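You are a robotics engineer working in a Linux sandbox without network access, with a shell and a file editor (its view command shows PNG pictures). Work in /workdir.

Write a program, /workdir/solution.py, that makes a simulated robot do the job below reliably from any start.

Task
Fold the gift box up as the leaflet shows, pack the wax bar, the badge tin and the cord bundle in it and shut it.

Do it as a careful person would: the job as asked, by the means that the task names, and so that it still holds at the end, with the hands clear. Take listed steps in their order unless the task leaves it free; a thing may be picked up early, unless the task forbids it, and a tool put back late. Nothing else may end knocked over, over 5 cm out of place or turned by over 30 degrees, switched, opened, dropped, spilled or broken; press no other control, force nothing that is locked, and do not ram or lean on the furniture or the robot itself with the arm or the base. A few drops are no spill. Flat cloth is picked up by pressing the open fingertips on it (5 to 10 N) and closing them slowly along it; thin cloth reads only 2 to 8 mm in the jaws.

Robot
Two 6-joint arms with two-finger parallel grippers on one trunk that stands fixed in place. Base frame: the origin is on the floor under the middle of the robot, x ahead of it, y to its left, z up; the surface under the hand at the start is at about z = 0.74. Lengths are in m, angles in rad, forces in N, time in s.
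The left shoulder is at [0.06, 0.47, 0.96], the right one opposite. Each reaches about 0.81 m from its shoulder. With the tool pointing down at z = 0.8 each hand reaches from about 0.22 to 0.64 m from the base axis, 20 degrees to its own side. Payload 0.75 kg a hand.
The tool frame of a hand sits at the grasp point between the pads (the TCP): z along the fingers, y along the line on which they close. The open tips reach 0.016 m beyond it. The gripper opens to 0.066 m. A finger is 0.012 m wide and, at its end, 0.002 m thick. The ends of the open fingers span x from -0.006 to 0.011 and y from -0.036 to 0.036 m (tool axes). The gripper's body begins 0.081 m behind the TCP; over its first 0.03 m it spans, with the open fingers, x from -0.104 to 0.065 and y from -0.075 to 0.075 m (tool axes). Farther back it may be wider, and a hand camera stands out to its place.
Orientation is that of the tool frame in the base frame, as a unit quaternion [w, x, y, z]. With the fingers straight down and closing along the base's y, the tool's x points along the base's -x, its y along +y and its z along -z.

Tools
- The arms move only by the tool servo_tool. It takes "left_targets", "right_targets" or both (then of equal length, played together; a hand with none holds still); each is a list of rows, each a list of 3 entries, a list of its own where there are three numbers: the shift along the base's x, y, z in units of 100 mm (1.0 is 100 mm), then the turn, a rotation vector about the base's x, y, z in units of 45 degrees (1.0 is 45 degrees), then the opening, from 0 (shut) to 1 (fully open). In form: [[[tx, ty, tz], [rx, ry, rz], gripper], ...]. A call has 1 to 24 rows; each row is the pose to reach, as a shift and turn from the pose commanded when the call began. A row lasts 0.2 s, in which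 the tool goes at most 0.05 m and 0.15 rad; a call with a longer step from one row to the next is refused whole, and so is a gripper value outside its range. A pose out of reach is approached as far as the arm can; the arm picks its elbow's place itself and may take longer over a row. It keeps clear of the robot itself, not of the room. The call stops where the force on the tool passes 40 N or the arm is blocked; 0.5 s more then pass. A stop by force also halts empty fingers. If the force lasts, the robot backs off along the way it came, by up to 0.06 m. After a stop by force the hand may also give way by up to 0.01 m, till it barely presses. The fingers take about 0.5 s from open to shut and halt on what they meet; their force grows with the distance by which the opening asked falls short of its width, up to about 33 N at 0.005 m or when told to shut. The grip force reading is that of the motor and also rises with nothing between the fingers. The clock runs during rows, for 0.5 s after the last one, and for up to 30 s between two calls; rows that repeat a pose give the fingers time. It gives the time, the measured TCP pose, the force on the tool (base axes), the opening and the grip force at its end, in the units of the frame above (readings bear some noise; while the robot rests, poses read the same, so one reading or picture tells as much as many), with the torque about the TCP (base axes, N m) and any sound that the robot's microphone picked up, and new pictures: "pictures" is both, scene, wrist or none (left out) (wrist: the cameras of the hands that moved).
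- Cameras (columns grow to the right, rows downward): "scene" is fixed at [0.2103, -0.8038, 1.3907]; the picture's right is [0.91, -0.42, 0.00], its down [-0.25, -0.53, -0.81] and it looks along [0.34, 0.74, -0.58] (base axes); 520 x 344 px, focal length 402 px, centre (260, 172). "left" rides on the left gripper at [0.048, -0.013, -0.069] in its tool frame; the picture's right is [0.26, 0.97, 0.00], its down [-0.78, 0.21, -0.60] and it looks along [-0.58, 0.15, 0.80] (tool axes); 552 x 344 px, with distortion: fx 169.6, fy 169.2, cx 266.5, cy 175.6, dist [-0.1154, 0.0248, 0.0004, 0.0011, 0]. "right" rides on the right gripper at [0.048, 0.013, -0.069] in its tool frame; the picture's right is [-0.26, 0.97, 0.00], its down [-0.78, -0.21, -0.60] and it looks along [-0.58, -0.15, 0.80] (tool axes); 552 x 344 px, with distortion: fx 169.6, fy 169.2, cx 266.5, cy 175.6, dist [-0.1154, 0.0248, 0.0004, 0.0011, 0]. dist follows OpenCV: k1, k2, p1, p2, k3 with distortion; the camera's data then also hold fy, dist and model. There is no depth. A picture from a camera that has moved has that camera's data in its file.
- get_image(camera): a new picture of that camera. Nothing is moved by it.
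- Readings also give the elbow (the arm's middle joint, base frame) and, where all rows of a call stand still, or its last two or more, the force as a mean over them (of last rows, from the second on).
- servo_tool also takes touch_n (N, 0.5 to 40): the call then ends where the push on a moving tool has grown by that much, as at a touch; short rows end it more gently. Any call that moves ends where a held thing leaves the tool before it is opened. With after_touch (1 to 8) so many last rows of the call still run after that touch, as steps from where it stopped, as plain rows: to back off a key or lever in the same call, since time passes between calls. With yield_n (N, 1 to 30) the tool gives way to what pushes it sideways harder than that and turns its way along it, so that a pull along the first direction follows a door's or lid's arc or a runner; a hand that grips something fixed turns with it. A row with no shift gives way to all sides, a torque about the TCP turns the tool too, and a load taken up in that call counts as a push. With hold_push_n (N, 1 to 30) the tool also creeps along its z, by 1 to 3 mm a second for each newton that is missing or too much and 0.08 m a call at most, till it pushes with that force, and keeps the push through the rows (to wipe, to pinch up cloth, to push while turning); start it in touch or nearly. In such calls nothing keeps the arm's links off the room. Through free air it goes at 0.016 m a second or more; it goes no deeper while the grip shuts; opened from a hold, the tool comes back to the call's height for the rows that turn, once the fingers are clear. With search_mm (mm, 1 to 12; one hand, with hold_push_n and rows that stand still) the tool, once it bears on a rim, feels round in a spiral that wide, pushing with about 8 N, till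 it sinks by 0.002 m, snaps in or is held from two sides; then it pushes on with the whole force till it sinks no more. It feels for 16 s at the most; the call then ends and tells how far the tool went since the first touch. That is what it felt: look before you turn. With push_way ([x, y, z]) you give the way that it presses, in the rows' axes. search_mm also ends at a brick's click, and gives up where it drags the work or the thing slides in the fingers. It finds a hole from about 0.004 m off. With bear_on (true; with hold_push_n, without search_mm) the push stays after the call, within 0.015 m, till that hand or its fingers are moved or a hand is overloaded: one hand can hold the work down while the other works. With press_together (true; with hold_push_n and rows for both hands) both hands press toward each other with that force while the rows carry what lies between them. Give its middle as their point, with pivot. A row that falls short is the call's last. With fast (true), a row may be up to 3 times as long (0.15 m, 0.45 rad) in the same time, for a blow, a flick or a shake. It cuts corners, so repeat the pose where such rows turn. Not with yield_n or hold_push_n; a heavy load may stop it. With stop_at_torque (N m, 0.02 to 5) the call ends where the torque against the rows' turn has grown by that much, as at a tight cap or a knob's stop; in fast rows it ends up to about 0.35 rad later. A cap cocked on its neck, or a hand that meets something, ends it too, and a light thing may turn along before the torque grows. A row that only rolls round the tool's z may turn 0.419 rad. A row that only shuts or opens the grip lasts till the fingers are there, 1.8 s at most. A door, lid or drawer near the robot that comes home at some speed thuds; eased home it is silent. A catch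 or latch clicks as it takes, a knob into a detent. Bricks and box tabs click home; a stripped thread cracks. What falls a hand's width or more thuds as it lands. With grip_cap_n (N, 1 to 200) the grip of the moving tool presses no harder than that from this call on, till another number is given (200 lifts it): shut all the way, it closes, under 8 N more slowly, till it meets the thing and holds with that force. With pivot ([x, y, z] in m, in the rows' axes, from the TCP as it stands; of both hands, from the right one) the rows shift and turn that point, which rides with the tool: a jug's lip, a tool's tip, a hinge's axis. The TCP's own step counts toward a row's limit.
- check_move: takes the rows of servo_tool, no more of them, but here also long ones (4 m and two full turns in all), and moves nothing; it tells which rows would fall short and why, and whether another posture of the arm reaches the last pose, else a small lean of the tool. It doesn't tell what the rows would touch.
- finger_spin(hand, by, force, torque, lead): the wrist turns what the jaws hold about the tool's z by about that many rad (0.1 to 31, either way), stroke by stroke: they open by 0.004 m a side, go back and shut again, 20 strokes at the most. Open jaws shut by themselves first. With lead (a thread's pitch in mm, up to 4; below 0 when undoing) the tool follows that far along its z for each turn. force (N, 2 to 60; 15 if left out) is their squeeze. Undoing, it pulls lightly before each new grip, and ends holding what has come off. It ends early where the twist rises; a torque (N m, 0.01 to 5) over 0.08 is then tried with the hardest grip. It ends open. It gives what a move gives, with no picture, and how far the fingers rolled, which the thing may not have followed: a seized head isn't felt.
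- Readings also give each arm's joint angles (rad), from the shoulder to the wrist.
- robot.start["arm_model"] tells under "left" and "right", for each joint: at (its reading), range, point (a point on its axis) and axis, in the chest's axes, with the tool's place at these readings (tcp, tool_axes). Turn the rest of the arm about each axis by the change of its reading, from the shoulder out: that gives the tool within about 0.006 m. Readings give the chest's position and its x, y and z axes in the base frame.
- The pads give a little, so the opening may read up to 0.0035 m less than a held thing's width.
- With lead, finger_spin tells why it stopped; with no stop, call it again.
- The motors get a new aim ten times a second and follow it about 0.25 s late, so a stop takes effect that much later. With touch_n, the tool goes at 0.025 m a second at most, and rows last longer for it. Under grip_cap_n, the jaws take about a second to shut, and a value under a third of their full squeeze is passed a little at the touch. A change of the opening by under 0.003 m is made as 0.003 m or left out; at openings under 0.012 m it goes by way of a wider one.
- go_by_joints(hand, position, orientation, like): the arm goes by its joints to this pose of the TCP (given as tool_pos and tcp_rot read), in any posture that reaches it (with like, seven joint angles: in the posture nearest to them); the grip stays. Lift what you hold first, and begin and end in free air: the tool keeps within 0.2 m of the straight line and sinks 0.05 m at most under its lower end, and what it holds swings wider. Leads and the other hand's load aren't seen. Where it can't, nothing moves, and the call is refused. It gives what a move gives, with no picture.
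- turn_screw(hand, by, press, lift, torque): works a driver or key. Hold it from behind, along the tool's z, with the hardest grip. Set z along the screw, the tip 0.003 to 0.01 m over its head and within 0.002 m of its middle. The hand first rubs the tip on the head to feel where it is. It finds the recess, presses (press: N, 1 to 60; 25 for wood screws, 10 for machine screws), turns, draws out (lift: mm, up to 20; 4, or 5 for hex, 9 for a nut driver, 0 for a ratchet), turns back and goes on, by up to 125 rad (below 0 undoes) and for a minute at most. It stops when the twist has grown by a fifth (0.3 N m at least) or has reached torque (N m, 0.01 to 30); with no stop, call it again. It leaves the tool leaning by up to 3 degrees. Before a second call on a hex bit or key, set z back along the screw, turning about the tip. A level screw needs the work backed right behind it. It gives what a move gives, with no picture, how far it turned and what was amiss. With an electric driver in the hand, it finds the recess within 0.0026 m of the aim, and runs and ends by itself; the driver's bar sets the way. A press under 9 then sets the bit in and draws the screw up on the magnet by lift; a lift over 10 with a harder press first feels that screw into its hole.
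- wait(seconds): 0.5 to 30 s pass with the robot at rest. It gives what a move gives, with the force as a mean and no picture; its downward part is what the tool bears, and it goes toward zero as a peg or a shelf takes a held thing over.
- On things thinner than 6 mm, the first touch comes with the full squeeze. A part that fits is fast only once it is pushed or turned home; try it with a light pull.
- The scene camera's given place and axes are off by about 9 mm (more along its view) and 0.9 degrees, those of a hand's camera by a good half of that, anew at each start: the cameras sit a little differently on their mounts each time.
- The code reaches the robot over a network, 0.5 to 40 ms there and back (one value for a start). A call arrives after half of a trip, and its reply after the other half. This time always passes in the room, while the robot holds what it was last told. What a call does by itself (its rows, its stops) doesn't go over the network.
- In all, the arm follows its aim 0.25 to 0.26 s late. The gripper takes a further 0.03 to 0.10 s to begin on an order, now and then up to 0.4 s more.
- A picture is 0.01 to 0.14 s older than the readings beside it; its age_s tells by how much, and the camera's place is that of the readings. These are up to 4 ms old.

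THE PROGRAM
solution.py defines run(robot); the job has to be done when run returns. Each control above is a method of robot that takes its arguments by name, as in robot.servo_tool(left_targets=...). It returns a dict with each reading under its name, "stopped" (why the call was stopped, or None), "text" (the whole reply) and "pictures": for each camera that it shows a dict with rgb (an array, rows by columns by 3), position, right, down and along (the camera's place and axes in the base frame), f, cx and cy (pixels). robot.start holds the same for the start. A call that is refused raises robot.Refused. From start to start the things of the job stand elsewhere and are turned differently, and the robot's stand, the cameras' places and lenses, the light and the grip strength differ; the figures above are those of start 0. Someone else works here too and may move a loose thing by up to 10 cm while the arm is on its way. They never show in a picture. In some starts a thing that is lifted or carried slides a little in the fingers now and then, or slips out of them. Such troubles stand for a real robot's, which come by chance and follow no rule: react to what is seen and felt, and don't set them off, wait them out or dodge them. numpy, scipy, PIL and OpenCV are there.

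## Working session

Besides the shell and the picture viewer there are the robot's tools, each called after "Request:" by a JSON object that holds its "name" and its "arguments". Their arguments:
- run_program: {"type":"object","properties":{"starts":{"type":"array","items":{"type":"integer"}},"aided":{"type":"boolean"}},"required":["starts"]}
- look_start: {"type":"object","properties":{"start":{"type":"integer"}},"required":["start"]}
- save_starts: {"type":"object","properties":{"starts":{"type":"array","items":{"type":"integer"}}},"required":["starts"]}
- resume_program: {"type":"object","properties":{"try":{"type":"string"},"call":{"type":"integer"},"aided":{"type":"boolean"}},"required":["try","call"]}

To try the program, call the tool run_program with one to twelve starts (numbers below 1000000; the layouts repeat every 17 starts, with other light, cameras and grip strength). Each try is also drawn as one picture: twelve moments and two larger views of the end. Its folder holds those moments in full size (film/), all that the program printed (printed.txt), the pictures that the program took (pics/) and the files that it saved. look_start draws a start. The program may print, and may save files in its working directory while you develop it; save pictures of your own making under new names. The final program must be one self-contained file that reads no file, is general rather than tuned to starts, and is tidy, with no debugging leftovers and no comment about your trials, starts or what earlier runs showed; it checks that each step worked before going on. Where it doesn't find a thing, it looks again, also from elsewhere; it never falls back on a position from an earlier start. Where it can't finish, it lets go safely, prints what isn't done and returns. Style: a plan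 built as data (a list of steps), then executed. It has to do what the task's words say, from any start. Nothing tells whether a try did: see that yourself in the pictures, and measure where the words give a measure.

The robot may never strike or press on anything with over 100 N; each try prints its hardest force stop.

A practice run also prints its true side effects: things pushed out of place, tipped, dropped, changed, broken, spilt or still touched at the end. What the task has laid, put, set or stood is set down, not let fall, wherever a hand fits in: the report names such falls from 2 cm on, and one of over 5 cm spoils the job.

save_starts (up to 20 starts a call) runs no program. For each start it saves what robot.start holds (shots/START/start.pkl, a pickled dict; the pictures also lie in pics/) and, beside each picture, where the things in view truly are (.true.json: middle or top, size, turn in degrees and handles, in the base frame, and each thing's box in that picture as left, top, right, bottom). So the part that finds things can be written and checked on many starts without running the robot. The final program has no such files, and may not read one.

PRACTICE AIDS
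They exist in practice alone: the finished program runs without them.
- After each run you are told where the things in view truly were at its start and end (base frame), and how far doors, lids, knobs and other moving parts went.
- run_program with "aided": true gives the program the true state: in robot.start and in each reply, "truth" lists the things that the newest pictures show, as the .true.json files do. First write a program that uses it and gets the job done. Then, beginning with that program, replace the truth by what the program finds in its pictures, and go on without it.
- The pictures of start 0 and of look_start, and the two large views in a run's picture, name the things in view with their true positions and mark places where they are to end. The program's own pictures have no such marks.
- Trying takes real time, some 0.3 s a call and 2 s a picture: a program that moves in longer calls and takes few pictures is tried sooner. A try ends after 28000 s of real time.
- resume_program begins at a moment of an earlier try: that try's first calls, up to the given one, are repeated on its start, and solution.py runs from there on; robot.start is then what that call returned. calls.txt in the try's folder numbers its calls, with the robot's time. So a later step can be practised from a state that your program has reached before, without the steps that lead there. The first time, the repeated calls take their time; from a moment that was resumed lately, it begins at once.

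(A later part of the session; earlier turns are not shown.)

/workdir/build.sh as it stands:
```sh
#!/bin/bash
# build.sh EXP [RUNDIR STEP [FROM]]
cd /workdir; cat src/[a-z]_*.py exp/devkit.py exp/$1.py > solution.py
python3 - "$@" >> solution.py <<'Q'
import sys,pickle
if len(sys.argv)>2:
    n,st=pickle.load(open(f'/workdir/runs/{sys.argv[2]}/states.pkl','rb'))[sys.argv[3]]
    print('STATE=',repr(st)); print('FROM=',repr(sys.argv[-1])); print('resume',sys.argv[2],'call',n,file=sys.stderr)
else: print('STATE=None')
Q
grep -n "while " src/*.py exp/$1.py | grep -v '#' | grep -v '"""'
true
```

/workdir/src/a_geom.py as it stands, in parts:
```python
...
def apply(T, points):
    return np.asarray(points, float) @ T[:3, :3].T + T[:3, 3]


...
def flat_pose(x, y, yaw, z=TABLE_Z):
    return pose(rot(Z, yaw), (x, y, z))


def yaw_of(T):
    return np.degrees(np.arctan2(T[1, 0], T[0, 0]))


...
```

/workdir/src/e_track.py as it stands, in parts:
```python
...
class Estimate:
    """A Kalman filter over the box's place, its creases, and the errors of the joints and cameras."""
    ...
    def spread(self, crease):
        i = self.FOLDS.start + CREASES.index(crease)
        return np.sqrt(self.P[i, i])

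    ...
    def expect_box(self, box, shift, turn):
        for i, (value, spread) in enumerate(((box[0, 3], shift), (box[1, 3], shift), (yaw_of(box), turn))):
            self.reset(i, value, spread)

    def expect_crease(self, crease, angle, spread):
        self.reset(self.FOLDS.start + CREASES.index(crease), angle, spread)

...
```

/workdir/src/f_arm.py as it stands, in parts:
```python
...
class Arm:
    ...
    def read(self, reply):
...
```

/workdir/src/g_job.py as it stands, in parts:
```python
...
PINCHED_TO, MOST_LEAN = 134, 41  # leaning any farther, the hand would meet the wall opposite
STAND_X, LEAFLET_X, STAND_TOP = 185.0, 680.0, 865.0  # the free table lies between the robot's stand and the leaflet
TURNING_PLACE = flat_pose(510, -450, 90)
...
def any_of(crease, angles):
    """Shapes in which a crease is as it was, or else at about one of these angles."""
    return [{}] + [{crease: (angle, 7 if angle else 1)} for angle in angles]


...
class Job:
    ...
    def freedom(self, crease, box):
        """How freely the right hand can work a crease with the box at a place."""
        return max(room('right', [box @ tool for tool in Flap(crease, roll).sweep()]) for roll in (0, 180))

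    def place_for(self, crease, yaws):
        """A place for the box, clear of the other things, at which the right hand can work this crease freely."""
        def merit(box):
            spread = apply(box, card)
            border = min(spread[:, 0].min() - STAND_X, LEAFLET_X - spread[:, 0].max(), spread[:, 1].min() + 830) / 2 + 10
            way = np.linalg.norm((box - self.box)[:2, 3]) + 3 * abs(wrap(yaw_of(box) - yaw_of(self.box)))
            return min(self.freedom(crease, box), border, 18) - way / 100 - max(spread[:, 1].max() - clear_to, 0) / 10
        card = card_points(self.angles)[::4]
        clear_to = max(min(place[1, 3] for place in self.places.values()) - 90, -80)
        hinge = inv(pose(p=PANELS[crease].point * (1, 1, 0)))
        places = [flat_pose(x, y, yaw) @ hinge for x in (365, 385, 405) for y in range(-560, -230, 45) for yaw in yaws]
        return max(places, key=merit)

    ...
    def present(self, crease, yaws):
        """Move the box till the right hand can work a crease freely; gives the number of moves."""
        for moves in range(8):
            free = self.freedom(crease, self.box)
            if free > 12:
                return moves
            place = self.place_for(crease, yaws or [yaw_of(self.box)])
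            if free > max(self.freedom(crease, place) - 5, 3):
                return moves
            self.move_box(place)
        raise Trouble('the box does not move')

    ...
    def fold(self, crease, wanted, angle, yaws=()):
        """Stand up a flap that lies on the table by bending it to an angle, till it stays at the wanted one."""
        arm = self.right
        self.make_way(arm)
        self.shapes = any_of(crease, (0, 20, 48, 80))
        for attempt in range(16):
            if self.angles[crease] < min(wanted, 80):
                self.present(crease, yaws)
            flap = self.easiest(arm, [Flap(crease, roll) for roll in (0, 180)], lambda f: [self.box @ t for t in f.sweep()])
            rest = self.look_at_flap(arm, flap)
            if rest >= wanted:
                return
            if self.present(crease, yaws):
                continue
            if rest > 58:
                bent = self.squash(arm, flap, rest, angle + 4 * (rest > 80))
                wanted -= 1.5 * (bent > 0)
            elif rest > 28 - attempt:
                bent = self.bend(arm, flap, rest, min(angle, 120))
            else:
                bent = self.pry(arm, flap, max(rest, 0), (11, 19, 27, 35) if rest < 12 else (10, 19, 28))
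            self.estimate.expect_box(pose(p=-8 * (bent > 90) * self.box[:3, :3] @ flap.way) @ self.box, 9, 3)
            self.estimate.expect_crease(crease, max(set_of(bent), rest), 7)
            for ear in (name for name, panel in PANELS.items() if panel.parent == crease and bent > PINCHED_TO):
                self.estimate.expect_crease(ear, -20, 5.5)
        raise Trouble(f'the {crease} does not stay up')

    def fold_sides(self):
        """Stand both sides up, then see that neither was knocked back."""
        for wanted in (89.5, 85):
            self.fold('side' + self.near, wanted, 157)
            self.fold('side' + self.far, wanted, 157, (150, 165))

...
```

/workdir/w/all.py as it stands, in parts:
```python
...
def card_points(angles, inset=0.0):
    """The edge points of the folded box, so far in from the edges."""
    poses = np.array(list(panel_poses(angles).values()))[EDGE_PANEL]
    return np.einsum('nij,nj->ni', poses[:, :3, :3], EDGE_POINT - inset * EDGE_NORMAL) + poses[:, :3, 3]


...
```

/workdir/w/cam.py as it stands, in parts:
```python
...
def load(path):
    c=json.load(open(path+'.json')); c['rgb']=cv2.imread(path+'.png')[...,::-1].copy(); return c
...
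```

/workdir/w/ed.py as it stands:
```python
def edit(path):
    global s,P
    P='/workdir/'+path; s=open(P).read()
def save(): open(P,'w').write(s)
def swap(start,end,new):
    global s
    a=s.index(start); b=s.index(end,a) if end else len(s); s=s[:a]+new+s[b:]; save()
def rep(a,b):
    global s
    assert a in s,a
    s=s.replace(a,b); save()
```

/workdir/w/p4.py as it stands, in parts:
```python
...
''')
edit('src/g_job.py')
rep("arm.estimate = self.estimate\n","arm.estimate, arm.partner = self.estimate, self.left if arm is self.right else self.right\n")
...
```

```bash
cd /workdir && cat > w/t52.py <<'EOF'
import pickle,glob
exec(''.join(open(f).read() for f in sorted(glob.glob('/workdir/src/[a-z]_*.py'))))
for f in sorted(glob.glob('/workdir/runs/05[12]_start*/log.pkl')):
    L=pickle.load(open(f,'rb')); r=[]
    for e in L:
        if e['Bt'] is not None:
            p=apply(e['Bt'],card_points(e['ang'])); i=p[:,0].argmin(); r.append((round(p[i,0]),round(p[i,1]),e['n']))
    r=sorted(set(r)); print(f[14:24],r[:5])
EOF
python3 w/t52.py; sed -n '/== sides/,/== clear/p' runs/052_start6/log.txt | sed 's/\.follow//' | grep -E "drag_box r" | cut -c1-130 | sed -n '16,34p'
```

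```text
051_start0 [(206, -31, 2), (206, -31, 5), (217, -258, 275), (217, -258, 277), (218, -258, 258)]
051_start1 [(129, -592, 281), (129, -592, 283), (129, -592, 285), (134, -697, 174), (134, -697, 176)]
051_start2 [(154, -497, 201), (154, -497, 203), (154, -497, 205), (154, -497, 209), (154, -497, 211)]
051_start3 [(101, -438, 245), (101, -438, 246), (102, -438, 248), (109, -433, 231), (109, -431, 221)]
051_start4 [(121, -497, 219), (125, -500, 221), (125, -500, 223), (125, -500, 227), (125, -494, 205)]
051_start5 [(119, -703, 239), (119, -703, 241), (119, -703, 243), (119, -703, 245), (119, -703, 246)]
052_start0 [(146, -270, 598), (146, -270, 600), (146, -270, 601), (147, -267, 765), (147, -267, 767)]
052_start1 [(103, -653, 232), (103, -653, 234), (103, -650, 218), (104, -650, 220), (106, -657, 251)]
052_start2 [(124, -458, 201), (124, -458, 202), (124, -458, 204), (124, -458, 206), (124, -458, 210)]
052_start3 [(136, -442, 187), (136, -442, 189), (136, -442, 191), (136, -442, 195), (136, -442, 197)]
052_start5 [(122, -445, 181), (122, -445, 182), (122, -445, 184), (122, -445, 186), (122, -445, 190)]
052_start6 [(130, -666, 179), (130, -666, 181), (135, -664, 153), (135, -664, 155), (135, -664, 157)]
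#182 346s drag_box r [0 206 10] L0 e[0.0 1.0 0.7] F[-1 -1 1] w66.0/0 | 316,-451,163 
#185 349s drag_box r [-25 205 5] L1 e[-7.3 1.1 1.9] F[8 -0 11] w66.0/0 | 331,-454,166 
#186 350s drag_box r [-13 203 78] L1 e[0.0 -2.9 -2.1] F[0 -0 -4] w66.0/0 | 331,-454,166 
#190 354s drag_box r [-1 204 8] L0 e[-0.7 -0.7 -0.8] F[-1 -0 1] w66.0/0 | 331,-454,166 
#193 358s drag_box r [14 202 5] L1 e[4.1 -2.0 1.7] F[-7 1 8] w66.0/0 | 322,-450,165 
#194 359s drag_box r [9 203 79] L1 e[-1.0 0.2 -1.0] F[1 1 -3] w66.0/0 | 322,-450,165 
#198 363s drag_box r [2 205 11] L0 e[2.4 -0.3 1.6] F[-1 -0 2] w66.0/0 | 322,-450,165 
#202 367s drag_box r [-22 212 5] L2 e[-10.0 3.6 2.4] F[3 -2 3] w66.0/0 | 326,-454,166 
#203 369s drag_box r [-16 209 82] L2 e[-0.6 -1.1 2.0] F[0 1 -4] w66.0/0 | 326,-454,166 
#207 373s drag_box r [1 205 11] L0 e[0.9 0.1 1.9] F[-1 -0 3] w66.0/0 | 326,-454,166 
#210 376s drag_box r [-6 205 4] L0 e[-0.3 4.6 1.2] F[10 1 20] w66.0/0 | 332,-454,166 
#211 378s drag_box r [-7 206 79] L1 e[-1.8 0.7 -0.2] F[-0 0 -3] w66.0/0 | 334,-455,166 
#215 382s drag_box r [1 204 11] L0 e[1.4 -0.5 2.2] F[-0 1 2] w66.0/0 | 334,-455,166 
#220 386s drag_box r [17 203 4] L1 e[4.3 -1.4 1.2] F[-7 1 8] w66.0/0 | 325,-452,165 
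#221 388s drag_box r [11 203 77] L1 e[0.6 -0.5 -2.5] F[-0 -1 -3] w66.0/0 | 325,-452,165 
#225 392s drag_box r [1 205 8] L0 e[1.3 -0.2 -0.9] F[-0 1 2] w66.0/0 | 325,-452,165 
#229 396s drag_box r [-15 212 5] L1 e[-6.7 4.2 1.9] F[5 -2 8] w66.0/0 | 333,-460,167 
#230 397s drag_box r [-11 212 78] L1 e[1.0 0.5 -2.3] F[1 -1 -3] w66.0/0 | 334,-460,167 
#234 401s drag_box r [1 203 9] L0 e[1.4 -1.9 0.2] F[-1 -0 2] w66.0/0 | 334,-460,167 
```

```bash
cd /workdir && cat > w/p5.py <<'EOF'
exec(open('w/ed.py').read())
edit('src/g_job.py')
rep("border = min(spread[:, 0].min() - STAND_X, LEAFLET_X","border = min(spread[:, 0].min() - TABLE_X, LEAFLET_X")
rep("STAND_X, LEAFLET_X, STAND_TOP = 185.0, 680.0, 865.0  # the free table lies between the robot's stand and the leaflet",
    "TABLE_X, LEAFLET_X = 130.0, 680.0  # the free table lies between these\nSTAND_X, STAND_TOP = 185.0, 865.0")
rep("for x in (365, 385, 405) for y in range(-560, -230, 45) for yaw in yaws]","for x in (370, 390, 410) for y in range(-560, -229, 30) for yaw in yaws]")
rep("if free > max(self.freedom(crease, place) - 5, 3):","if free > self.freedom(crease, place) - 5:")
rep("(150, 165))","(150, 162, 172))")
rep('''        self.shapes = any_of(crease, (0, 20, 48, 80))
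        for attempt in range(16):
''','''        self.shapes = any_of(crease, (0, 20, 48, 80))
        reached, other_way = -90, False
        for _ in range(16):
''')
rep('''            if rest > 58:
''','''            reached, other_way = rest, rest < reached + 3 and not other_way
            if rest > 58:
''')
rep("elif rest > 28 - attempt:","elif rest > 36 or rest > 16 and (rest > 25) != other_way:")
EOF
python3 w/p5.py && ./build.sh all && timeout 560 python3 w/dry.py 0 1 6 7 > w/dry.txt; grep -E 'END|FAIL|close|Error' w/dry.txt; cat > w/t53.py <<'EOF'
import pickle,glob,time
exec(''.join(open(f).read() for f in sorted(glob.glob('/workdir/src/[a-z]_*.py'))))
class J(Job):
    def __init__(s): pass
for x,y,yaw,near in ((470,-482,198,'+'),(432,-186,181,'+'),(473,-534,20,'-')):
    j=J(); j.estimate=Estimate({}); j.estimate.expect_box(flat_pose(x,y,yaw),1,1); j.estimate.expect_crease('side'+near,90,1); j.places={'a':flat_pose(500,-107,0)}
    far='side'+('-' if near=='+' else '+'); t=time.time(); p=j.place_for(far,(150,162,172)); print(far,p[:2,3].round(),round(yaw_of(p)),round(j.freedom(far,p)),round(time.time()-t,1))
EOF
python3 w/t53.py
```

```text
END call 616 real 12s 
close: {('other', 593): 2}
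END call 608 real 12s 
close: {('other', 209): 5, ('other', 262): 6, ('other', 585): 2}
END call 632 real 13s 
close: {('other', 609): 3}
END call 619 real 11s 
close: {('other', 596): 4}
side- [ 337. -326.] 162 16 0.2
side- [ 337. -326.] 162 16 0.2
side+ [ 476. -418.] 150 20 0.2
```

Request:
{"name": "run_program", "arguments": {"starts": [0,1,6,7,8,9,10,11], "aided": true}}

```text
start 0: the program ran to its end; ended at 1708 s after 761 calls; force stops 0; side effects: none; picture: runs/053_start0/film.png
truly, at the start (base frame, m): gift box middle [0.423, -0.214, 0.741], turned 26.0 degrees; wax bar middle [0.605, 0.078, 0.749], turned -110.0 degrees; gift box inside top [0.422, -0.213, 0.743], turned 26.0 degrees; badge tin middle [0.432, 0.215, 0.749], turned -55.0 degrees; cord bundle middle [0.718, 0.209, 0.749], turned 79.0 degrees; gift box back wall middle [0.376, -0.118, 0.741], turned to -0.0 degrees (shut 90.0, open 0.0); gift box right back ear middle [0.468, -0.074, 0.741], turned to 0.0 degrees (shut 90.0, open 0.0); gift box left back ear middle [0.284, -0.162, 0.741], turned to 0.0 degrees (shut 90.0, open 0.0); gift box lid middle [0.332, -0.026, 0.741], turned to 0.0 degrees (shut 90.0, open 0.0); gift box right side middle [0.515, -0.17, 0.741], turned to -0.0 degrees (shut 90.0, open 0.0); gift box left side middle [0.33, -0.258, 0.741], turned to -0.0 degrees (shut 90.0, open 0.0); gift box right lid wing middle [0.414, 0.017, 0.741], turned to 0.0 degrees (shut 90.0, open 0.0); gift box left lid wing middle [0.248, -0.062, 0.741], turned to 0.0 degrees (shut 90.0, open 0.0); gift box front wall middle [0.469, -0.311, 0.741], turned to -0.0 degrees (shut 90.0, open 0.0); gift box right front ear middle [0.561, -0.267, 0.741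], turned to -0.0 degrees (shut 90.0, open 0.0); gift box left front ear middle [0.377, -0.355, 0.741], turned to -0.0 degrees (shut 90.0, open 0.0)
truly, at the end (base frame, m): gift box middle [0.339, -0.019, 0.741], turned -180.0 degrees; gift box inside top [0.339, -0.021, 0.743], turned -180.0 degrees; gift box back wall middle [0.339, -0.102, 0.767], turned to 87.6 degrees (shut 90.0, open 0.0); gift box wall top middle [0.338, 0.059, 0.793], turned to 85.7 degrees (shut 90.0, open 0.0); gift box front wall middle [0.338, 0.063, 0.767], turned to 89.5 degrees (shut 90.0, open 0.0); gift box inner wall middle [0.338, 0.055, 0.768], turned to 93.5 degrees (shut 90.0, open 0.0); gift box lid flap middle [0.338, 0.051, 0.767], turned to 85.7 degrees (shut 90.0, open 0.0); gift box lid middle [0.339, -0.026, 0.79], turned to 94.0 degrees (shut 90.0, open 0.0); gift box right lid wing middle [0.268, -0.024, 0.771], turned to 92.6 degrees (shut 90.0, open 0.0); gift box right side middle [0.262, -0.02, 0.767], turned to 89.7 degrees (shut 90.0, open 0.0); gift box left side middle [0.415, -0.019, 0.767], turned to 89.7 degrees (shut 90.0, open 0.0)
truly, parts that move: gift box back wall turns from 90 (shut) to 0 (open) degrees: -0 at the start, -2.4 to 90.5 on the way, 87.6 at the end; gift box right back ear turns from 90 (shut) to 0 (open) degrees: 0 at the start, -35.5 to 143.2 on the way, 90 at the end; gift box left back ear turns from 90 (shut) to 0 (open) degrees: 0 at the start, -26.1 to 143.4 on the way, 90 at the end; gift box lid turns from 90 (shut) to 0 (open) degrees: 0 at the start, -0.4 to 94 on the way, 94 at the end; gift box right side turns from 90 (shut) to 0 (open) degrees: -0 at the start, -0 to 150.2 on the way, 89.7 at the end; gift box left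 side turns from 90 (shut) to 0 (open) degrees: -0 at the start, -0 to 147.2 on the way, 89.7 at the end; gift box right lid wing turns from 90 (shut) to 0 (open) degrees: 0 at the start, 0 to 156.6 on the way, 92.6 at the end; gift box left lid wing turns from 90 (shut) to 0 (open) degrees: 0 at the start, 0 to 165 on the way, 89.9 at the end
#761 snap | 339,-19,-180 
END call 761 real 1729s back=88 be+=90 be-=90 lid=94 s+=90 s-=90 w+=93 w-=90 front=90 fe+=90 fe-=90 rim=86 inner=94 flap=86

start 1: the program ran to its end; ended at 3581 s after 1714 calls; force stops 2, the hardest at 43 N; side effects: none; picture: runs/053_start1/film.png
truly, at the start (base frame, m): gift box middle [0.537, -0.285, 0.741], turned -167.0 degrees; wax bar middle [0.542, 0.015, 0.749], turned 114.0 degrees; gift box inside top [0.537, -0.287, 0.743], turned -167.0 degrees; badge tin middle [0.385, 0.133, 0.749], turned -59.0 degrees; cord bundle middle [0.522, 0.12, 0.749], turned -1.0 degrees; gift box right front ear middle [0.414, -0.203, 0.741], turned to -0.0 degrees (shut 90.0, open 0.0); gift box inner wall middle [0.501, -0.125, 0.741], turned to 0.0 degrees (shut 90.0, open 0.0); gift box right side middle [0.437, -0.308, 0.741], turned to -0.0 degrees (shut 90.0, open 0.0); gift box wall top middle [0.507, -0.152, 0.741], turned to -0.0 degrees (shut 90.0, open 0.0); gift box front wall middle [0.513, -0.181, 0.741], turned to -0.0 degrees (shut 90.0, open 0.0); gift box right back ear middle [0.46, -0.412, 0.741], turned to 0.0 degrees (shut 90.0, open 0.0); gift box back wall middle [0.56, -0.39, 0.741], turned to -0.0 degrees (shut 90.0, open 0.0); gift box left front ear middle [0.613, -0.158, 0.741], turned to -0.0 degrees (shut 90.0, open 0.0); gift box left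 side middle [0.636, -0.263, 0.741], turned to -0.0 degrees (shut 90.0, open 0.0)
truly, at the end (base frame, m): gift box middle [0.356, 0.004, 0.742], turned 177.0 degrees; wax bar middle [0.517, 0.215, 0.749], turned 91.0 degrees; gift box inside top [0.356, 0.003, 0.743], turned 177.0 degrees; badge tin middle [0.442, 0.315, 0.749], turned -103.0 degrees; cord bundle middle [0.542, 0.315, 0.749], turned 90.0 degrees; gift box lid flap middle [0.339, -0.302, 0.742], turned to 0.3 degrees (shut 90.0, open 0.0); gift box lid middle [0.344, -0.204, 0.741], turned to 0.5 degrees (shut 90.0, open 0.0); gift box left lid wing middle [0.436, -0.213, 0.742], turned to 0.3 degrees (shut 90.0, open 0.0); gift box right lid wing middle [0.253, -0.203, 0.742], turned to 0.2 degrees (shut 90.0, open 0.0); gift box wall top middle [0.362, 0.119, 0.785], turned to 10.0 degrees (shut 90.0, open 0.0); gift box inner wall middle [0.361, 0.1, 0.803], turned to 81.9 degrees (shut 90.0, open 0.0); gift box front wall middle [0.361, 0.102, 0.762], turned to 52.0 degrees (shut 90.0, open 0.0); gift box back wall middle [0.35, -0.103, 0.742], turned to -0.6 degrees (shut 90.0, open 0.0); gift box right front ear middle [0.314, 0.085, 0.766], turned to 89.5 degrees (shut 90.0, open 0.0); gift box left back ear middle [0.4, -0.08, 0.768], turned to 83.1 degrees (shut 90.0, open 0.0); gift box right back ear middle [0.304, -0.075, 0.766], turned to 82.7 degrees (shut 90.0, open 0.0)
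truly, parts that move: gift box right front ear turns from 90 (shut) to 0 (open) degrees: -0 at the start, -67.5 to 154.6 on the way, 89.5 at the end; gift box inner wall turns from 90 (shut) to 0 (open) degrees: 0 at the start, 0 to 140.1 on the way, 81.9 at the end; gift box right side turns from 90 (shut) to 0 (open) degrees: -0 at the start, -0 to 159.3 on the way, 91.9 at the end; gift box wall top turns from 90 (shut) to 0 (open) degrees: -0 at the start, -1.2 to 67.5 on the way, 10 at the end; gift box front wall turns from 90 (shut) to 0 (open) degrees: -0 at the start, -2.7 to 90.6 on the way, 52 at the end; gift box right back ear turns from 90 (shut) to 0 (open) degrees: 0 at the start, -67.8 to 143 on the way, 82.7 at the end; gift box back wall turns from 90 (shut) to 0 (open) degrees: -0 at the start, -0.9 to 3.4 on the way, -0.6 at the end; gift box left front ear turns from 90 (shut) to 0 (open) degrees: -0 at the start, -28.5 to 155.9 on the way, 89.3 at the end
FAILED Trouble('gave up: roll the inner wall over till its tabs click') [('<lambda>', 2039), ('_do', 2037)]
END call 1714 real 4855s fe+=90 inner=82 s+=92 rim=10 front=52 be+=83 back=-1 fe-=89 s-=89 be-=83 lid=0 w+=0 w-=0 flap=0

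start 6: the program ran to its end; ended at 3749 s after 1719 calls; force stops 0; side effects: none; picture: runs/053_start6/film.png
truly, at the start (base frame, m): gift box middle [0.464, -0.199, 0.741], turned -162.0 degrees; wax bar middle [0.6, 0.045, 0.749], turned 42.0 degrees; gift box inside top [0.465, -0.2, 0.743], turned -162.0 degrees; badge tin middle [0.47, 0.078, 0.749], turned 171.0 degrees; cord bundle middle [0.649, -0.109, 0.749], turned -67.0 degrees; gift box inner wall middle [0.413, -0.042, 0.741], turned to 0.0 degrees (shut 90.0, open 0.0); gift box wall top middle [0.422, -0.069, 0.741], turned to -0.0 degrees (shut 90.0, open 0.0); gift box right side middle [0.367, -0.23, 0.741], turned to -0.0 degrees (shut 90.0, open 0.0); gift box right back ear middle [0.4, -0.332, 0.741], turned to 0.0 degrees (shut 90.0, open 0.0); gift box front wall middle [0.431, -0.097, 0.741], turned to -0.0 degrees (shut 90.0, open 0.0); gift box back wall middle [0.497, -0.301, 0.741], turned to -0.0 degrees (shut 90.0, open 0.0); gift box right front ear middle [0.334, -0.128, 0.741], turned to -0.0 degrees (shut 90.0, open 0.0); gift box left front ear middle [0.528, -0.065, 0.741], turned to -0.0 degrees (shut 90.0, open 0.0); gift box left side middle [0.562, -0.167, 0.741], turned to -0.0 degrees (shut 90.0, open 0.0); gift box right lid wing middle [0.443, -0.429, 0.741], turned to 0.0 degrees (shut 90.0, open 0.0); gift box left back ear middle [0.594, -0.269, 0.741], turned to 0.0 degrees (shut 90.0, open 0.0)
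truly, at the end (base frame, m): gift box middle [0.341, -0.019, 0.742], turned 180.0 degrees; wax bar middle [0.544, 0.317, 0.749], turned 90.0 degrees; gift box inside top [0.341, -0.021, 0.743], turned 180.0 degrees; badge tin middle [0.442, 0.322, 0.749], turned 138.0 degrees; cord bundle middle [0.517, 0.221, 0.749], turned -90.0 degrees; gift box lid flap middle [0.341, -0.326, 0.742], turned to 0.2 degrees (shut 90.0, open 0.0); gift box lid middle [0.341, -0.229, 0.741], turned to 0.0 degrees (shut 90.0, open 0.0); gift box right lid wing middle [0.25, -0.232, 0.742], turned to 0.2 degrees (shut 90.0, open 0.0); gift box left lid wing middle [0.433, -0.232, 0.742], turned to 0.2 degrees (shut 90.0, open 0.0); gift box back wall middle [0.341, -0.127, 0.742], turned to -0.1 degrees (shut 90.0, open 0.0); gift box wall top middle [0.342, 0.095, 0.785], turned to 12.4 degrees (shut 90.0, open 0.0); gift box right back ear middle [0.292, -0.102, 0.768], turned to 81.7 degrees (shut 90.0, open 0.0); gift box left back ear middle [0.39, -0.101, 0.767], turned to 82.8 degrees (shut 90.0, open 0.0); gift box inner wall middle [0.342, 0.076, 0.803], turned to 78.6 degrees (shut 90.0, open 0.0); gift box front wall middle [0.342, 0.078, 0.762], turned to 52.1 degrees (shut 90.0, open 0.0); gift box right front ear middle [0.294, 0.059, 0.768], turned to 89.0 degrees (shut 90.0, open 0.0)
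truly, parts that move: gift box inner wall turns from 90 (shut) to 0 (open) degrees: 0 at the start, 0 to 137 on the way, 78.6 at the end; gift box wall top turns from 90 (shut) to 0 (open) degrees: -0 at the start, -1.1 to 62.4 on the way, 12.4 at the end; gift box right side turns from 90 (shut) to 0 (open) degrees: -0 at the start, -0 to 148.3 on the way, 88.6 at the end; gift box right back ear turns from 90 (shut) to 0 (open) degrees: 0 at the start, -27.8 to 142.9 on the way, 81.7 at the end; gift box front wall turns from 90 (shut) to 0 (open) degrees: -0 at the start, -2.2 to 90.6 on the way, 52.1 at the end; gift box back wall turns from 90 (shut) to 0 (open) degrees: -0 at the start, -5.7 to 3.4 on the way, -0.1 at the end; gift box right front ear turns from 90 (shut) to 0 (open) degrees: -0 at the start, -27.8 to 155.5 on the way, 89 at the end; gift box left front ear turns from 90 (shut) to 0 (open) degrees: -0 at the start, -32.3 to 154.4 on the way, 89 at the end
FAILED Trouble('gave up: roll the inner wall over till its tabs click') [('<lambda>', 2039), ('_do', 2037)]
END call 1719 real 5221s inner=79 rim=12 s+=89 be+=82 front=52 back=-0 fe+=89 fe-=89 s-=89 w+=0 be-=83 lid=0 w-=0 flap=0

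start 7: the program ran to its end; ended at 3750 s after 1632 calls; force stops 0; side effects: none; picture: runs/053_start7/film.png
truly, at the start (base frame, m): gift box middle [0.39, -0.269, 0.741], turned 163.0 degrees; wax bar middle [0.559, 0.059, 0.749], turned -61.0 degrees; gift box inside top [0.39, -0.27, 0.743], turned 163.0 degrees; badge tin middle [0.614, -0.123, 0.749], turned 26.0 degrees; cord bundle middle [0.511, -0.057, 0.749], turned -6.0 degrees; gift box right side middle [0.292, -0.24, 0.741], turned to -0.0 degrees (shut 90.0, open 0.0); gift box back wall middle [0.36, -0.371, 0.741], turned to -0.0 degrees (shut 90.0, open 0.0); gift box right back ear middle [0.262, -0.342, 0.741], turned to 0.0 degrees (shut 90.0, open 0.0); gift box front wall middle [0.421, -0.166, 0.741], turned to -0.0 degrees (shut 90.0, open 0.0); gift box right front ear middle [0.323, -0.137, 0.741], turned to -0.0 degrees (shut 90.0, open 0.0); gift box left side middle [0.488, -0.298, 0.741], turned to -0.0 degrees (shut 90.0, open 0.0); gift box wall top middle [0.429, -0.138, 0.741], turned to -0.0 degrees (shut 90.0, open 0.0); gift box left back ear middle [0.457, -0.4, 0.741], turned to 0.0 degrees (shut 90.0, open 0.0); gift box inner wall middle [0.437, -0.111, 0.741], turned to 0.0 degrees (shut 90.0, open 0.0); gift box left front ear middle [0.518, -0.195, 0.741], turned to -0.0 degrees (shut 90.0, open 0.0); gift box lid middle [0.331, -0.469, 0.741], turned to 0.0 degrees (shut 90.0, open 0.0)
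truly, at the end (base frame, m): gift box middle [0.338, 0.007, 0.742], turned 179.0 degrees; wax bar middle [0.437, 0.323, 0.749], turned -91.0 degrees; gift box inside top [0.338, 0.006, 0.743], turned 179.0 degrees; badge tin middle [0.516, 0.22, 0.749], turned 11.0 degrees; cord bundle middle [0.537, 0.324, 0.749], turned 90.0 degrees; gift box lid flap middle [0.334, -0.299, 0.742], turned to 0.2 degrees (shut 90.0, open 0.0); gift box lid middle [0.335, -0.202, 0.741], turned to 0.1 degrees (shut 90.0, open 0.0); gift box right lid wing middle [0.244, -0.204, 0.742], turned to 0.2 degrees (shut 90.0, open 0.0); gift box left lid wing middle [0.427, -0.206, 0.742], turned to 0.2 degrees (shut 90.0, open 0.0); gift box wall top middle [0.339, 0.122, 0.785], turned to 8.0 degrees (shut 90.0, open 0.0); gift box inner wall middle [0.339, 0.105, 0.804], turned to 78.8 degrees (shut 90.0, open 0.0); gift box front wall middle [0.339, 0.105, 0.762], turned to 52.0 degrees (shut 90.0, open 0.0); gift box back wall middle [0.337, -0.1, 0.742], turned to -0.1 degrees (shut 90.0, open 0.0); gift box right front ear middle [0.292, 0.087, 0.767], turned to 89.4 degrees (shut 90.0, open 0.0); gift box left front ear middle [0.386, 0.085, 0.767], turned to 89.3 degrees (shut 90.0, open 0.0); gift box right back ear middle [0.289, -0.073, 0.767], turned to 84.1 degrees (shut 90.0, open 0.0)
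truly, parts that move: gift box right side turns from 90 (shut) to 0 (open) degrees: -0 at the start, -0 to 150 on the way, 89.6 at the end; gift box back wall turns from 90 (shut) to 0 (open) degrees: -0 at the start, -3.3 to 3.2 on the way, -0.1 at the end; gift box right back ear turns from 90 (shut) to 0 (open) degrees: 0 at the start, -34.6 to 144 on the way, 84.1 at the end; gift box front wall turns from 90 (shut) to 0 (open) degrees: -0 at the start, -2.5 to 90.5 on the way, 52 at the end; gift box right front ear turns from 90 (shut) to 0 (open) degrees: -0 at the start, -34.2 to 155.2 on the way, 89.4 at the end; gift box left side turns from 90 (shut) to 0 (open) degrees: -0 at the start, -0 to 151.9 on the way, 90.5 at the end; gift box wall top turns from 90 (shut) to 0 (open) degrees: -0 at the start, -5.3 to 73.7 on the way, 8 at the end; gift box left back ear turns from 90 (shut) to 0 (open) degrees: 0 at the start, -41.6 to 142.8 on the way, 83.5 at the end
FAILED Trouble('gave up: roll the inner wall over till its tabs click') [('<lambda>', 2039), ('_do', 2037)]
END call 1632 real 5317s s+=90 back=-0 be+=84 front=52 fe+=89 s-=90 rim=8 be-=84 inner=79 fe-=89 lid=0 w-=0 w+=0 flap=0

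start 8: the program ran to its end; ended at 1769 s after 791 calls; force stops 0; side effects: none; picture: runs/053_start8/film.png
truly, at the start (base frame, m): gift box middle [0.432, -0.255, 0.741], turned -142.0 degrees; wax bar middle [0.44, -0.023, 0.749], turned -118.0 degrees; gift box inside top [0.433, -0.256, 0.743], turned -142.0 degrees; badge tin middle [0.435, 0.163, 0.749], turned 42.0 degrees; cord bundle middle [0.596, -0.075, 0.749], turned 162.0 degrees; gift box inner wall middle [0.33, -0.126, 0.741], turned to 0.0 degrees (shut 90.0, open 0.0); gift box left front ear middle [0.445, -0.107, 0.741], turned to -0.0 degrees (shut 90.0, open 0.0); gift box wall top middle [0.348, -0.149, 0.741], turned to -0.0 degrees (shut 90.0, open 0.0); gift box right front ear middle [0.286, -0.234, 0.741], turned to -0.0 degrees (shut 90.0, open 0.0); gift box right side middle [0.352, -0.319, 0.741], turned to -0.0 degrees (shut 90.0, open 0.0); gift box front wall middle [0.366, -0.171, 0.741], turned to -0.0 degrees (shut 90.0, open 0.0); gift box right back ear middle [0.419, -0.402, 0.741], turned to 0.0 degrees (shut 90.0, open 0.0); gift box back wall middle [0.499, -0.339, 0.741], turned to -0.0 degrees (shut 90.0, open 0.0); gift box left side middle [0.512, -0.192, 0.741], turned to -0.0 degrees (shut 90.0, open 0.0); gift box left back ear middle [0.579, -0.275, 0.741], turned to 0.0 degrees (shut 90.0, open 0.0); gift box right lid wing middle [0.493, -0.479, 0.741], turned to 0.0 degrees (shut 90.0, open 0.0)
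truly, at the end (base frame, m): gift box inside top [0.34, -0.012, 0.743], turned -178.0 degrees; gift box back wall middle [0.342, -0.093, 0.767], turned to 87.6 degrees (shut 90.0, open 0.0); gift box wall top middle [0.338, 0.068, 0.793], turned to 79.0 degrees (shut 90.0, open 0.0); gift box front wall middle [0.338, 0.072, 0.767], turned to 89.6 degrees (shut 90.0, open 0.0); gift box inner wall middle [0.338, 0.065, 0.769], turned to 100.1 degrees (shut 90.0, open 0.0); gift box lid flap middle [0.338, 0.06, 0.767], turned to 85.8 degrees (shut 90.0, open 0.0); gift box lid middle [0.34, -0.017, 0.79], turned to 94.0 degrees (shut 90.0, open 0.0); gift box right lid wing middle [0.27, -0.016, 0.771], turned to 94.4 degrees (shut 90.0, open 0.0); gift box right side middle [0.264, -0.012, 0.767], turned to 89.7 degrees (shut 90.0, open 0.0); gift box left side middle [0.417, -0.008, 0.767], turned to 89.6 degrees (shut 90.0, open 0.0)
truly, parts that move: gift box inner wall turns from 90 (shut) to 0 (open) degrees: 0 at the start, 0 to 108.9 on the way, 100.1 at the end; gift box left front ear turns from 90 (shut) to 0 (open) degrees: -0 at the start, -27.8 to 154.4 on the way, 89.6 at the end; gift box wall top turns from 90 (shut) to 0 (open) degrees: -0 at the start, -0.2 to 95.1 on the way, 79 at the end; gift box right front ear turns from 90 (shut) to 0 (open) degrees: -0 at the start, -41.1 to 155.3 on the way, 89.9 at the end; gift box right side turns from 90 (shut) to 0 (open) degrees: -0 at the start, -0 to 151.8 on the way, 89.7 at the end; gift box front wall turns from 90 (shut) to 0 (open) degrees: -0 at the start, -2.2 to 90.6 on the way, 89.6 at the end; gift box right back ear turns from 90 (shut) to 0 (open) degrees: 0 at the start, -41.5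 to 143.2 on the way, 89.6 at the end; gift box back wall turns from 90 (shut) to 0 (open) degrees: -0 at the start, -1.7 to 90.5 on the way, 87.6 at the end
#791 snap | 340,-10,-178 
END call 791 real 1826s inner=100 fe-=90 rim=79 fe+=90 s+=90 front=90 be+=90 back=88 s-=90 be-=90 w+=94 lid=94 w-=90 flap=86

start 9: the program ran to its end; ended at 1713 s after 772 calls; force stops 0; side effects: none; picture: runs/053_start9/film.png
truly, at the start (base frame, m): gift box middle [0.499, -0.245, 0.741], turned -159.0 degrees; wax bar middle [0.531, 0.146, 0.749], turned 34.0 degrees; gift box inside top [0.499, -0.247, 0.743], turned -159.0 degrees; badge tin middle [0.584, -0.017, 0.749], turned 39.0 degrees; cord bundle middle [0.458, 0.037, 0.749], turned 9.0 degrees; gift box right side middle [0.403, -0.282, 0.741], turned to -0.0 degrees (shut 90.0, open 0.0); gift box right back ear middle [0.442, -0.381, 0.741], turned to 0.0 degrees (shut 90.0, open 0.0); gift box right front ear middle [0.365, -0.181, 0.741], turned to -0.0 degrees (shut 90.0, open 0.0); gift box back wall middle [0.537, -0.345, 0.741], turned to -0.0 degrees (shut 90.0, open 0.0); gift box front wall middle [0.461, -0.145, 0.741], turned to -0.0 degrees (shut 90.0, open 0.0); gift box wall top middle [0.45, -0.118, 0.741], turned to -0.0 degrees (shut 90.0, open 0.0); gift box left side middle [0.594, -0.209, 0.741], turned to -0.0 degrees (shut 90.0, open 0.0); gift box inner wall middle [0.44, -0.091, 0.741], turned to 0.0 degrees (shut 90.0, open 0.0); gift box right lid wing middle [0.489, -0.476, 0.741], turned to 0.0 degrees (shut 90.0, open 0.0); gift box left back ear middle [0.632, -0.309, 0.741], turned to 0.0 degrees (shut 90.0, open 0.0); gift box left front ear middle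 [0.556, -0.108, 0.741], turned to -0.0 degrees (shut 90.0, open 0.0)
truly, at the end (base frame, m): gift box inside top [0.345, -0.016, 0.743], turned 177.0 degrees; gift box back wall middle [0.34, -0.096, 0.767], turned to 87.6 degrees (shut 90.0, open 0.0); gift box wall top middle [0.349, 0.065, 0.793], turned to 79.7 degrees (shut 90.0, open 0.0); gift box front wall middle [0.349, 0.068, 0.767], turned to 89.5 degrees (shut 90.0, open 0.0); gift box inner wall middle [0.349, 0.061, 0.769], turned to 99.4 degrees (shut 90.0, open 0.0); gift box lid flap middle [0.348, 0.056, 0.77], turned to 86.7 degrees (shut 90.0, open 0.0); gift box lid middle [0.344, -0.021, 0.792], turned to 93.1 degrees (shut 90.0, open 0.0); gift box left side middle [0.421, -0.018, 0.767], turned to 89.7 degrees (shut 90.0, open 0.0); gift box right side middle [0.268, -0.01, 0.767], turned to 89.6 degrees (shut 90.0, open 0.0)
truly, parts that move: gift box right side turns from 90 (shut) to 0 (open) degrees: -0 at the start, -0 to 153.5 on the way, 89.6 at the end; gift box right back ear turns from 90 (shut) to 0 (open) degrees: 0 at the start, -48 to 142.9 on the way, 90 at the end; gift box right front ear turns from 90 (shut) to 0 (open) degrees: -0 at the start, -47.6 to 155.6 on the way, 89.9 at the end; gift box back wall turns from 90 (shut) to 0 (open) degrees: -0 at the start, -1.1 to 90.5 on the way, 87.6 at the end; gift box front wall turns from 90 (shut) to 0 (open) degrees: -0 at the start, -2.3 to 90.6 on the way, 89.5 at the end; gift box wall top turns from 90 (shut) to 0 (open) degrees: -0 at the start, -0.3 to 95.1 on the way, 79.7 at the end; gift box left side turns from 90 (shut) to 0 (open) degrees: -0 at the start, -0 to 158.4 on the way, 89.7 at the end; gift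 box inner wall turns from 90 (shut) to 0 (open) degrees: 0 at the start, 0 to 110.5 on the way, 99.4 at the end
#772 snap | 345,-14,177 
END call 772 real 1753s s+=90 be+=90 fe+=90 back=88 front=90 rim=80 s-=90 inner=99 w+=96 be-=90 fe-=90 lid=93 w-=91 flap=87

start 10: the program ran to its end; ended at 2141 s after 933 calls; force stops 2, the hardest at 42 N; side effects: none; picture: runs/053_start10/film.png
truly, at the start (base frame, m): gift box middle [0.435, -0.277, 0.741], turned -168.0 degrees; wax bar middle [0.387, 0.012, 0.749], turned -160.0 degrees; gift box inside top [0.436, -0.278, 0.743], turned -168.0 degrees; badge tin middle [0.344, 0.137, 0.749], turned -25.0 degrees; cord bundle middle [0.433, 0.237, 0.749], turned -40.0 degrees; gift box front wall middle [0.413, -0.172, 0.741], turned to -0.0 degrees (shut 90.0, open 0.0); gift box wall top middle [0.407, -0.143, 0.741], turned to -0.0 degrees (shut 90.0, open 0.0); gift box inner wall middle [0.401, -0.115, 0.741], turned to 0.0 degrees (shut 90.0, open 0.0); gift box right front ear middle [0.313, -0.192, 0.741], turned to -0.0 degrees (shut 90.0, open 0.0); gift box left front ear middle [0.513, -0.15, 0.741], turned to -0.0 degrees (shut 90.0, open 0.0); gift box right side middle [0.335, -0.298, 0.741], turned to -0.0 degrees (shut 90.0, open 0.0); gift box left side middle [0.535, -0.255, 0.741], turned to -0.0 degrees (shut 90.0, open 0.0); gift box back wall middle [0.458, -0.381, 0.741], turned to -0.0 degrees (shut 90.0, open 0.0); gift box right back ear middle [0.358, -0.402, 0.741], turned to 0.0 degrees (shut 90.0, open 0.0); gift box left back ear middle [0.557, -0.36, 0.741], turned to 0.0 degrees (shut 90.0, open 0.0); gift box lid middle [0.479, -0.481, 0.741], turned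 to 0.0 degrees (shut 90.0, open 0.0)
truly, at the end (base frame, m): gift box middle [0.313, 0.285, 0.741], turned 179.0 degrees; wax bar middle [0.306, 0.308, 0.752], turned 177.0 degrees; gift box inside top [0.313, 0.284, 0.743], turned 179.0 degrees; badge tin middle [0.275, 0.251, 0.752], turned -39.0 degrees; cord bundle middle [0.336, 0.246, 0.752], turned -91.0 degrees; gift box wall top middle [0.315, 0.364, 0.793], turned to 79.9 degrees (shut 90.0, open 0.0); gift box inner wall middle [0.315, 0.36, 0.768], turned to 99.2 degrees (shut 90.0, open 0.0); gift box left side middle [0.389, 0.284, 0.767], turned to 91.2 degrees (shut 90.0, open 0.0); gift box right side middle [0.236, 0.287, 0.767], turned to 88.7 degrees (shut 90.0, open 0.0); gift box left back ear middle [0.358, 0.204, 0.766], turned to 85.6 degrees (shut 90.0, open 0.0); gift box right back ear middle [0.262, 0.206, 0.768], turned to 84.9 degrees (shut 90.0, open 0.0); gift box back wall middle [0.31, 0.179, 0.749], turned to 16.0 degrees (shut 90.0, open 0.0); gift box left lid wing middle [0.381, 0.128, 0.834], turned to 90.4 degrees (shut 90.0, open 0.0); gift box right lid wing middle [0.238, 0.131, 0.834], turned to 91.1 degrees (shut 90.0, open 0.0); gift box lid middle [0.309, 0.114, 0.821], turned to 42.1 degrees (shut 90.0, open 0.0); gift box lid flap middle [0.308, 0.087, 0.902], turned to 69.3 degrees (shut 90.0, open 0.0)
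truly, parts that move: gift box front wall turns from 90 (shut) to 0 (open) degrees: -0 at the start, -1.7 to 90.6 on the way, 89.5 at the end; gift box wall top turns from 90 (shut) to 0 (open) degrees: -0 at the start, -0.5 to 97.2 on the way, 79.9 at the end; gift box inner wall turns from 90 (shut) to 0 (open) degrees: 0 at the start, 0 to 110.3 on the way, 99.2 at the end; gift box right front ear turns from 90 (shut) to 0 (open) degrees: -0 at the start, -65.7 to 154.5 on the way, 89.9 at the end; gift box left front ear turns from 90 (shut) to 0 (open) degrees: -0 at the start, -55.8 to 154.7 on the way, 89.6 at the end; gift box right side turns from 90 (shut) to 0 (open) degrees: -0 at the start, -0 to 158.8 on the way, 88.7 at the end; gift box left side turns from 90 (shut) to 0 (open) degrees: -0 at the start, -0 to 156.1 on the way, 91.2 at the end; gift box back wall turns from 90 (shut) to 0 (open) degrees: -0 at the start, -2.2 to 38.8 on the way, 16 at the end
FAILED Trouble('gave up: shut the lid') [('<lambda>', 2039), ('_do', 2037)]
END call 933 real 2287s front=90 rim=80 inner=99 fe+=90 fe-=90 s+=89 s-=91 back=16 be+=85 be-=86 lid=42 w+=91 w-=90 flap=69

start 11: the program ran to its end; ended at 2414 s after 1044 calls; force stops 2, the hardest at 46 N; side effects: none; picture: runs/053_start11/film.png
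truly, at the start (base frame, m): gift box middle [0.427, -0.321, 0.741], turned -170.0 degrees; wax bar middle [0.546, 0.004, 0.749], turned -171.0 degrees; gift box inside top [0.428, -0.323, 0.743], turned -170.0 degrees; badge tin middle [0.409, -0.071, 0.749], turned -115.0 degrees; cord bundle middle [0.619, 0.093, 0.749], turned 116.0 degrees; gift box right side middle [0.326, -0.338, 0.741], turned to -0.0 degrees (shut 90.0, open 0.0); gift box right front ear middle [0.309, -0.232, 0.741], turned to -0.0 degrees (shut 90.0, open 0.0); gift box front wall middle [0.409, -0.216, 0.741], turned to -0.0 degrees (shut 90.0, open 0.0); broken comb middle [0.451, 0.855, 0.745], turned -90.0 degrees; gift box right back ear middle [0.344, -0.444, 0.741], turned to 0.0 degrees (shut 90.0, open 0.0); gift box wall top middle [0.405, -0.187, 0.741], turned to -0.0 degrees (shut 90.0, open 0.0); gift box back wall middle [0.445, -0.427, 0.741], turned to -0.0 degrees (shut 90.0, open 0.0); gift box inner wall middle [0.4, -0.159, 0.741], turned to 0.0 degrees (shut 90.0, open 0.0); gift box left side middle [0.528, -0.304, 0.741], turned to -0.0 degrees (shut 90.0, open 0.0); gift box left front ear middle [0.51, -0.198, 0.741], turned to -0.0 degrees (shut 90.0, open 0.0); new comb middle [0.571, 0.855, 0.745], turned -90.0 degrees
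truly, at the end (base frame, m): gift box inside top [0.356, -0.086, 0.743], turned 176.0 degrees; gift box back wall middle [0.35, -0.167, 0.767], turned to 87.4 degrees (shut 90.0, open 0.0); gift box lid middle [0.355, -0.091, 0.794], turned to 91.2 degrees (shut 90.0, open 0.0); gift box right lid wing middle [0.285, -0.082, 0.775], turned to 93.2 degrees (shut 90.0, open 0.0); gift box left side middle [0.432, -0.09, 0.767], turned to 89.5 degrees (shut 90.0, open 0.0); gift box right side middle [0.279, -0.078, 0.767], turned to 89.2 degrees (shut 90.0, open 0.0); gift box lid flap middle [0.361, -0.014, 0.775], turned to 88.3 degrees (shut 90.0, open 0.0); gift box wall top middle [0.362, -0.006, 0.793], turned to 79.9 degrees (shut 90.0, open 0.0); gift box inner wall middle [0.362, -0.01, 0.768], turned to 99.2 degrees (shut 90.0, open 0.0); gift box front wall middle [0.362, -0.003, 0.767], turned to 89.5 degrees (shut 90.0, open 0.0)
truly, parts that move: gift box right side turns from 90 (shut) to 0 (open) degrees: -0 at the start, -0 to 155.2 on the way, 89.2 at the end; gift box right front ear turns from 90 (shut) to 0 (open) degrees: -0 at the start, -53.7 to 154.5 on the way, 89.9 at the end; gift box front wall turns from 90 (shut) to 0 (open) degrees: -0 at the start, -1.4 to 90.6 on the way, 89.5 at the end; gift box right back ear turns from 90 (shut) to 0 (open) degrees: 0 at the start, -54.1 to 143 on the way, 89.8 at the end; gift box wall top turns from 90 (shut) to 0 (open) degrees: -0 at the start, -0.2 to 97.7 on the way, 79.9 at the end; gift box back wall turns from 90 (shut) to 0 (open) degrees: -0 at the start, -3.1 to 90.5 on the way, 87.4 at the end; gift box inner wall turns from 90 (shut) to 0 (open) degrees: 0 at the start, 0 to 111.2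 on the way, 99.2 at the end; gift box left side turns from 90 (shut) to 0 (open) degrees: -0 at the start, -0 to 159.9 on the way, 89.5 at the end
FAILED Trouble('gave up: shut the lid') [('<lambda>', 2039), ('_do', 2037)]
END call 1044 real 2442s s+=89 fe+=90 front=90 be+=90 rim=80 back=87 inner=99 s-=90 fe-=90 be-=90 w+=93 lid=91 w-=90 flap=88
```

```bash
cd /workdir; for s in 1 6 7 8; do echo "-- $s"; sed -n '/== frontears/,/== latch/p' runs/053_start$s/log.txt | grep -oE "(s|fe)[+-]=[0-9.]+" | awk -F= '{a[$1]=$2} END{for(k in a) printf "%s=%s ",k,a[k]; print ""}'; sed -n '/== latch/,$p' runs/053_start$s/log.txt | sed 's/\.follow//' | cut -c1-175 | sed -n '3,9p'; done
```

```text
-- 1
fe+=91 fe-=93 
#631 1232s roll_over l [-0 -93 53] L45 e[-0.4 1.2 -1.2] F[5 -6 3] w65.9/0 | 347,-3,179 tilt1 z0 inner=33.1 rim=6.2 front=90.5 back=0.6 s-=88.9
#635 1244s roll_over l [-4 -71 19] L6 e[-3.7 -0.1 0.4] F[4 -6 5] w27.4/1 | 347,-3,179 fe+=92.5 inner=90.1 rim=65.7 back=-0.0 fe-=92.7
#636 1246s roll_over l [-2 -79 17] L2 e[-2.2 -0.4 -2.0] F[-8 9 -4] w8.3/27 | 347,-3,179 fe+=89.9 inner=117.3 rim=62.4 fe-=89.9 s-=88.5
#637 1247s roll_over l [-2 -79 17] L2 e[-2.2 -0.4 -1.3] F[-7 8 -2] w8.3/27 | 347,-3,179 tilt1 z2 inner=117.7 rim=61.9 back=0.5
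#638 1249s roll_over l [-1 -79 15] L2 e[-1.1 -1.1 -3.4] F[-7 10 10] w8.3/26 | 346,-3,179 back=-0.0
#639 1250s roll_over.bear l [-1 -79 15] L2 e[-1.1 -1.1 -3.5] F[-4 8 15] w8.3/27 | 346,-3,179 
#640 1250s roll_over.bear l [-1 -79 15] L2 e[-1.1 -1.1 -3.6] F[-8 10 22] w8.3/27 | 346,-3,179 
-- 6
s+=90 s-=89 fe+=92 fe-=90 
#420 918s roll_over l [-1 -93 55] L45 e[-1.2 1.6 1.1] F[3 -5 3] w65.9/0 | 339,-23,180 tilt1 z2 inner=34.8 rim=3.9 front=90.5 back=1.1
#424 929s roll_over l [-4 -70 19] L6 e[-4.1 0.7 0.3] F[-4 3 1] w28.2/1 | 340,-25,180 inner=137.0 rim=13.4 back=-0.0 fe+=89.9 fe-=90.0
#425 931s roll_over l [-3 -75 20] L1 e[-3.0 3.4 1.0] F[-5 10 -2] w17.5/14 | 339,-24,-180 inner=132.0 rim=30.4
#426 932s roll_over l [-3 -75 20] L1 e[-2.9 3.0 0.8] F[-5 7 -1] w16.1/12 | 339,-24,-180 inner=130.1 rim=34.8 s-=89.9
#427 935s roll_over l [0 -69 16] L6 e[0.3 2.0 -2.7] F[1 -5 1] w32.3/10 | 339,-24,-180 inner=129.1 rim=16.6 front=88.7 fe+=89.5 s-=89.5
#428 937s roll_over l [0 -75 17] L2 e[0.2 2.7 -2.1] F[-6 9 -4] w15.8/14 | 339,-24,-180 rim=38.3 front=90.5 fe+=90.0
#429 938s roll_over l [0 -77 17] L2 e[0.3 1.1 -2.2] F[-3 6 -3] w12.1/20 | 339,-24,-180 inner=126.6 rim=46.1 s-=89.9
-- 7
s+=90 fe+=91 fe-=92 
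#371 867s roll_over l [2 -93 54] L45 e[2.2 1.6 -0.1] F[5 -7 3] w65.8/0 | 339,3,180 tilt1 z2 back=1.1 front=90.5 rim=6.8 inner=33.5
#375 878s roll_over l [-2 -72 22] L6 e[-2.2 -0.8 3.1] F[1 -4 9] w28.3/5 | 339,3,180 back=-0.0 fe+=92.3 rim=68.8 inner=82.9 fe-=92.0
#376 880s roll_over l [-3 -80 17] L2 e[-2.9 -2.1 -2.1] F[-5 6 -1] w8.6/12 | 339,2,180 fe+=89.8 rim=66.4 inner=113.5 fe-=89.8
#377 886s roll_over l [-3 -80 17] L2 e[-2.8 -2.1 -1.8] F[-5 5 -1] w8.6/11 | 339,2,180 rim=66.0
#378 888s roll_over l [-3 -81 17] L2 e[-3.1 -2.4 -1.9] F[-4 5 14] w8.6/12 | 339,2,180 
#379 888s roll_over.bear l [-3 -81 17] L2 e[-3.1 -2.5 -2.0] F[-5 4 16] w8.6/11 | 339,2,180 rim=66.6
#380 890s roll_over.bear l [-3 -81 16] L2 e[-2.9 -2.5 -3.1] F[-4 2 22] w8.2/31 | 339,2,180 rim=67.1 inner=112.8
-- 8
s-=90 fe+=91 fe-=91 
#384 858s roll_over l [-1 -93 57] L45 e[-0.6 1.8 2.6] F[4 -6 3] w65.8/0 | 340,-2,180 tilt1 z2 inner=28.3 rim=6.9 front=90.5 back=0.9
#386 867s roll_over l [-3 -71 25] L6 e[-2.9 0.2 6.5] F[6 -11 8] w28.5/4 | 340,-2,180 inner=51.4 fe-=91.6 rim=95.1 fe+=92.0 back=-0.0 s-=89.9
#387 869s roll_over l [-3 -80 23] L2 e[-3.4 -1.5 4.7] F[-3 4 4] w9.0/9 | 340,-2,180 inner=108.9 fe-=89.9 rim=71.2 fe+=89.9
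#388 871s roll_over l [-3 -80 23] L2 e[-3.3 -1.6 4.6] F[-1 -1 1] w8.3/32 | 340,-2,180 inner=107.9 rim=72.3
#389 872s roll_over l [-4 -80 24] L1 e[-3.6 -1.7 4.7] F[-3 3 20] w8.3/32 | 340,-2,180 
#390 873s roll_over.bear l [-4 -80 24] L1 e[-3.6 -1.8 4.7] F[-4 3 24] w8.3/32 | 340,-2,180 
#391 874s roll_over l [-4 -80 24] L1 e[-3.6 -1.8 4.7] F[-4 3 23] w8.3/32 | 340,-2,180 
```

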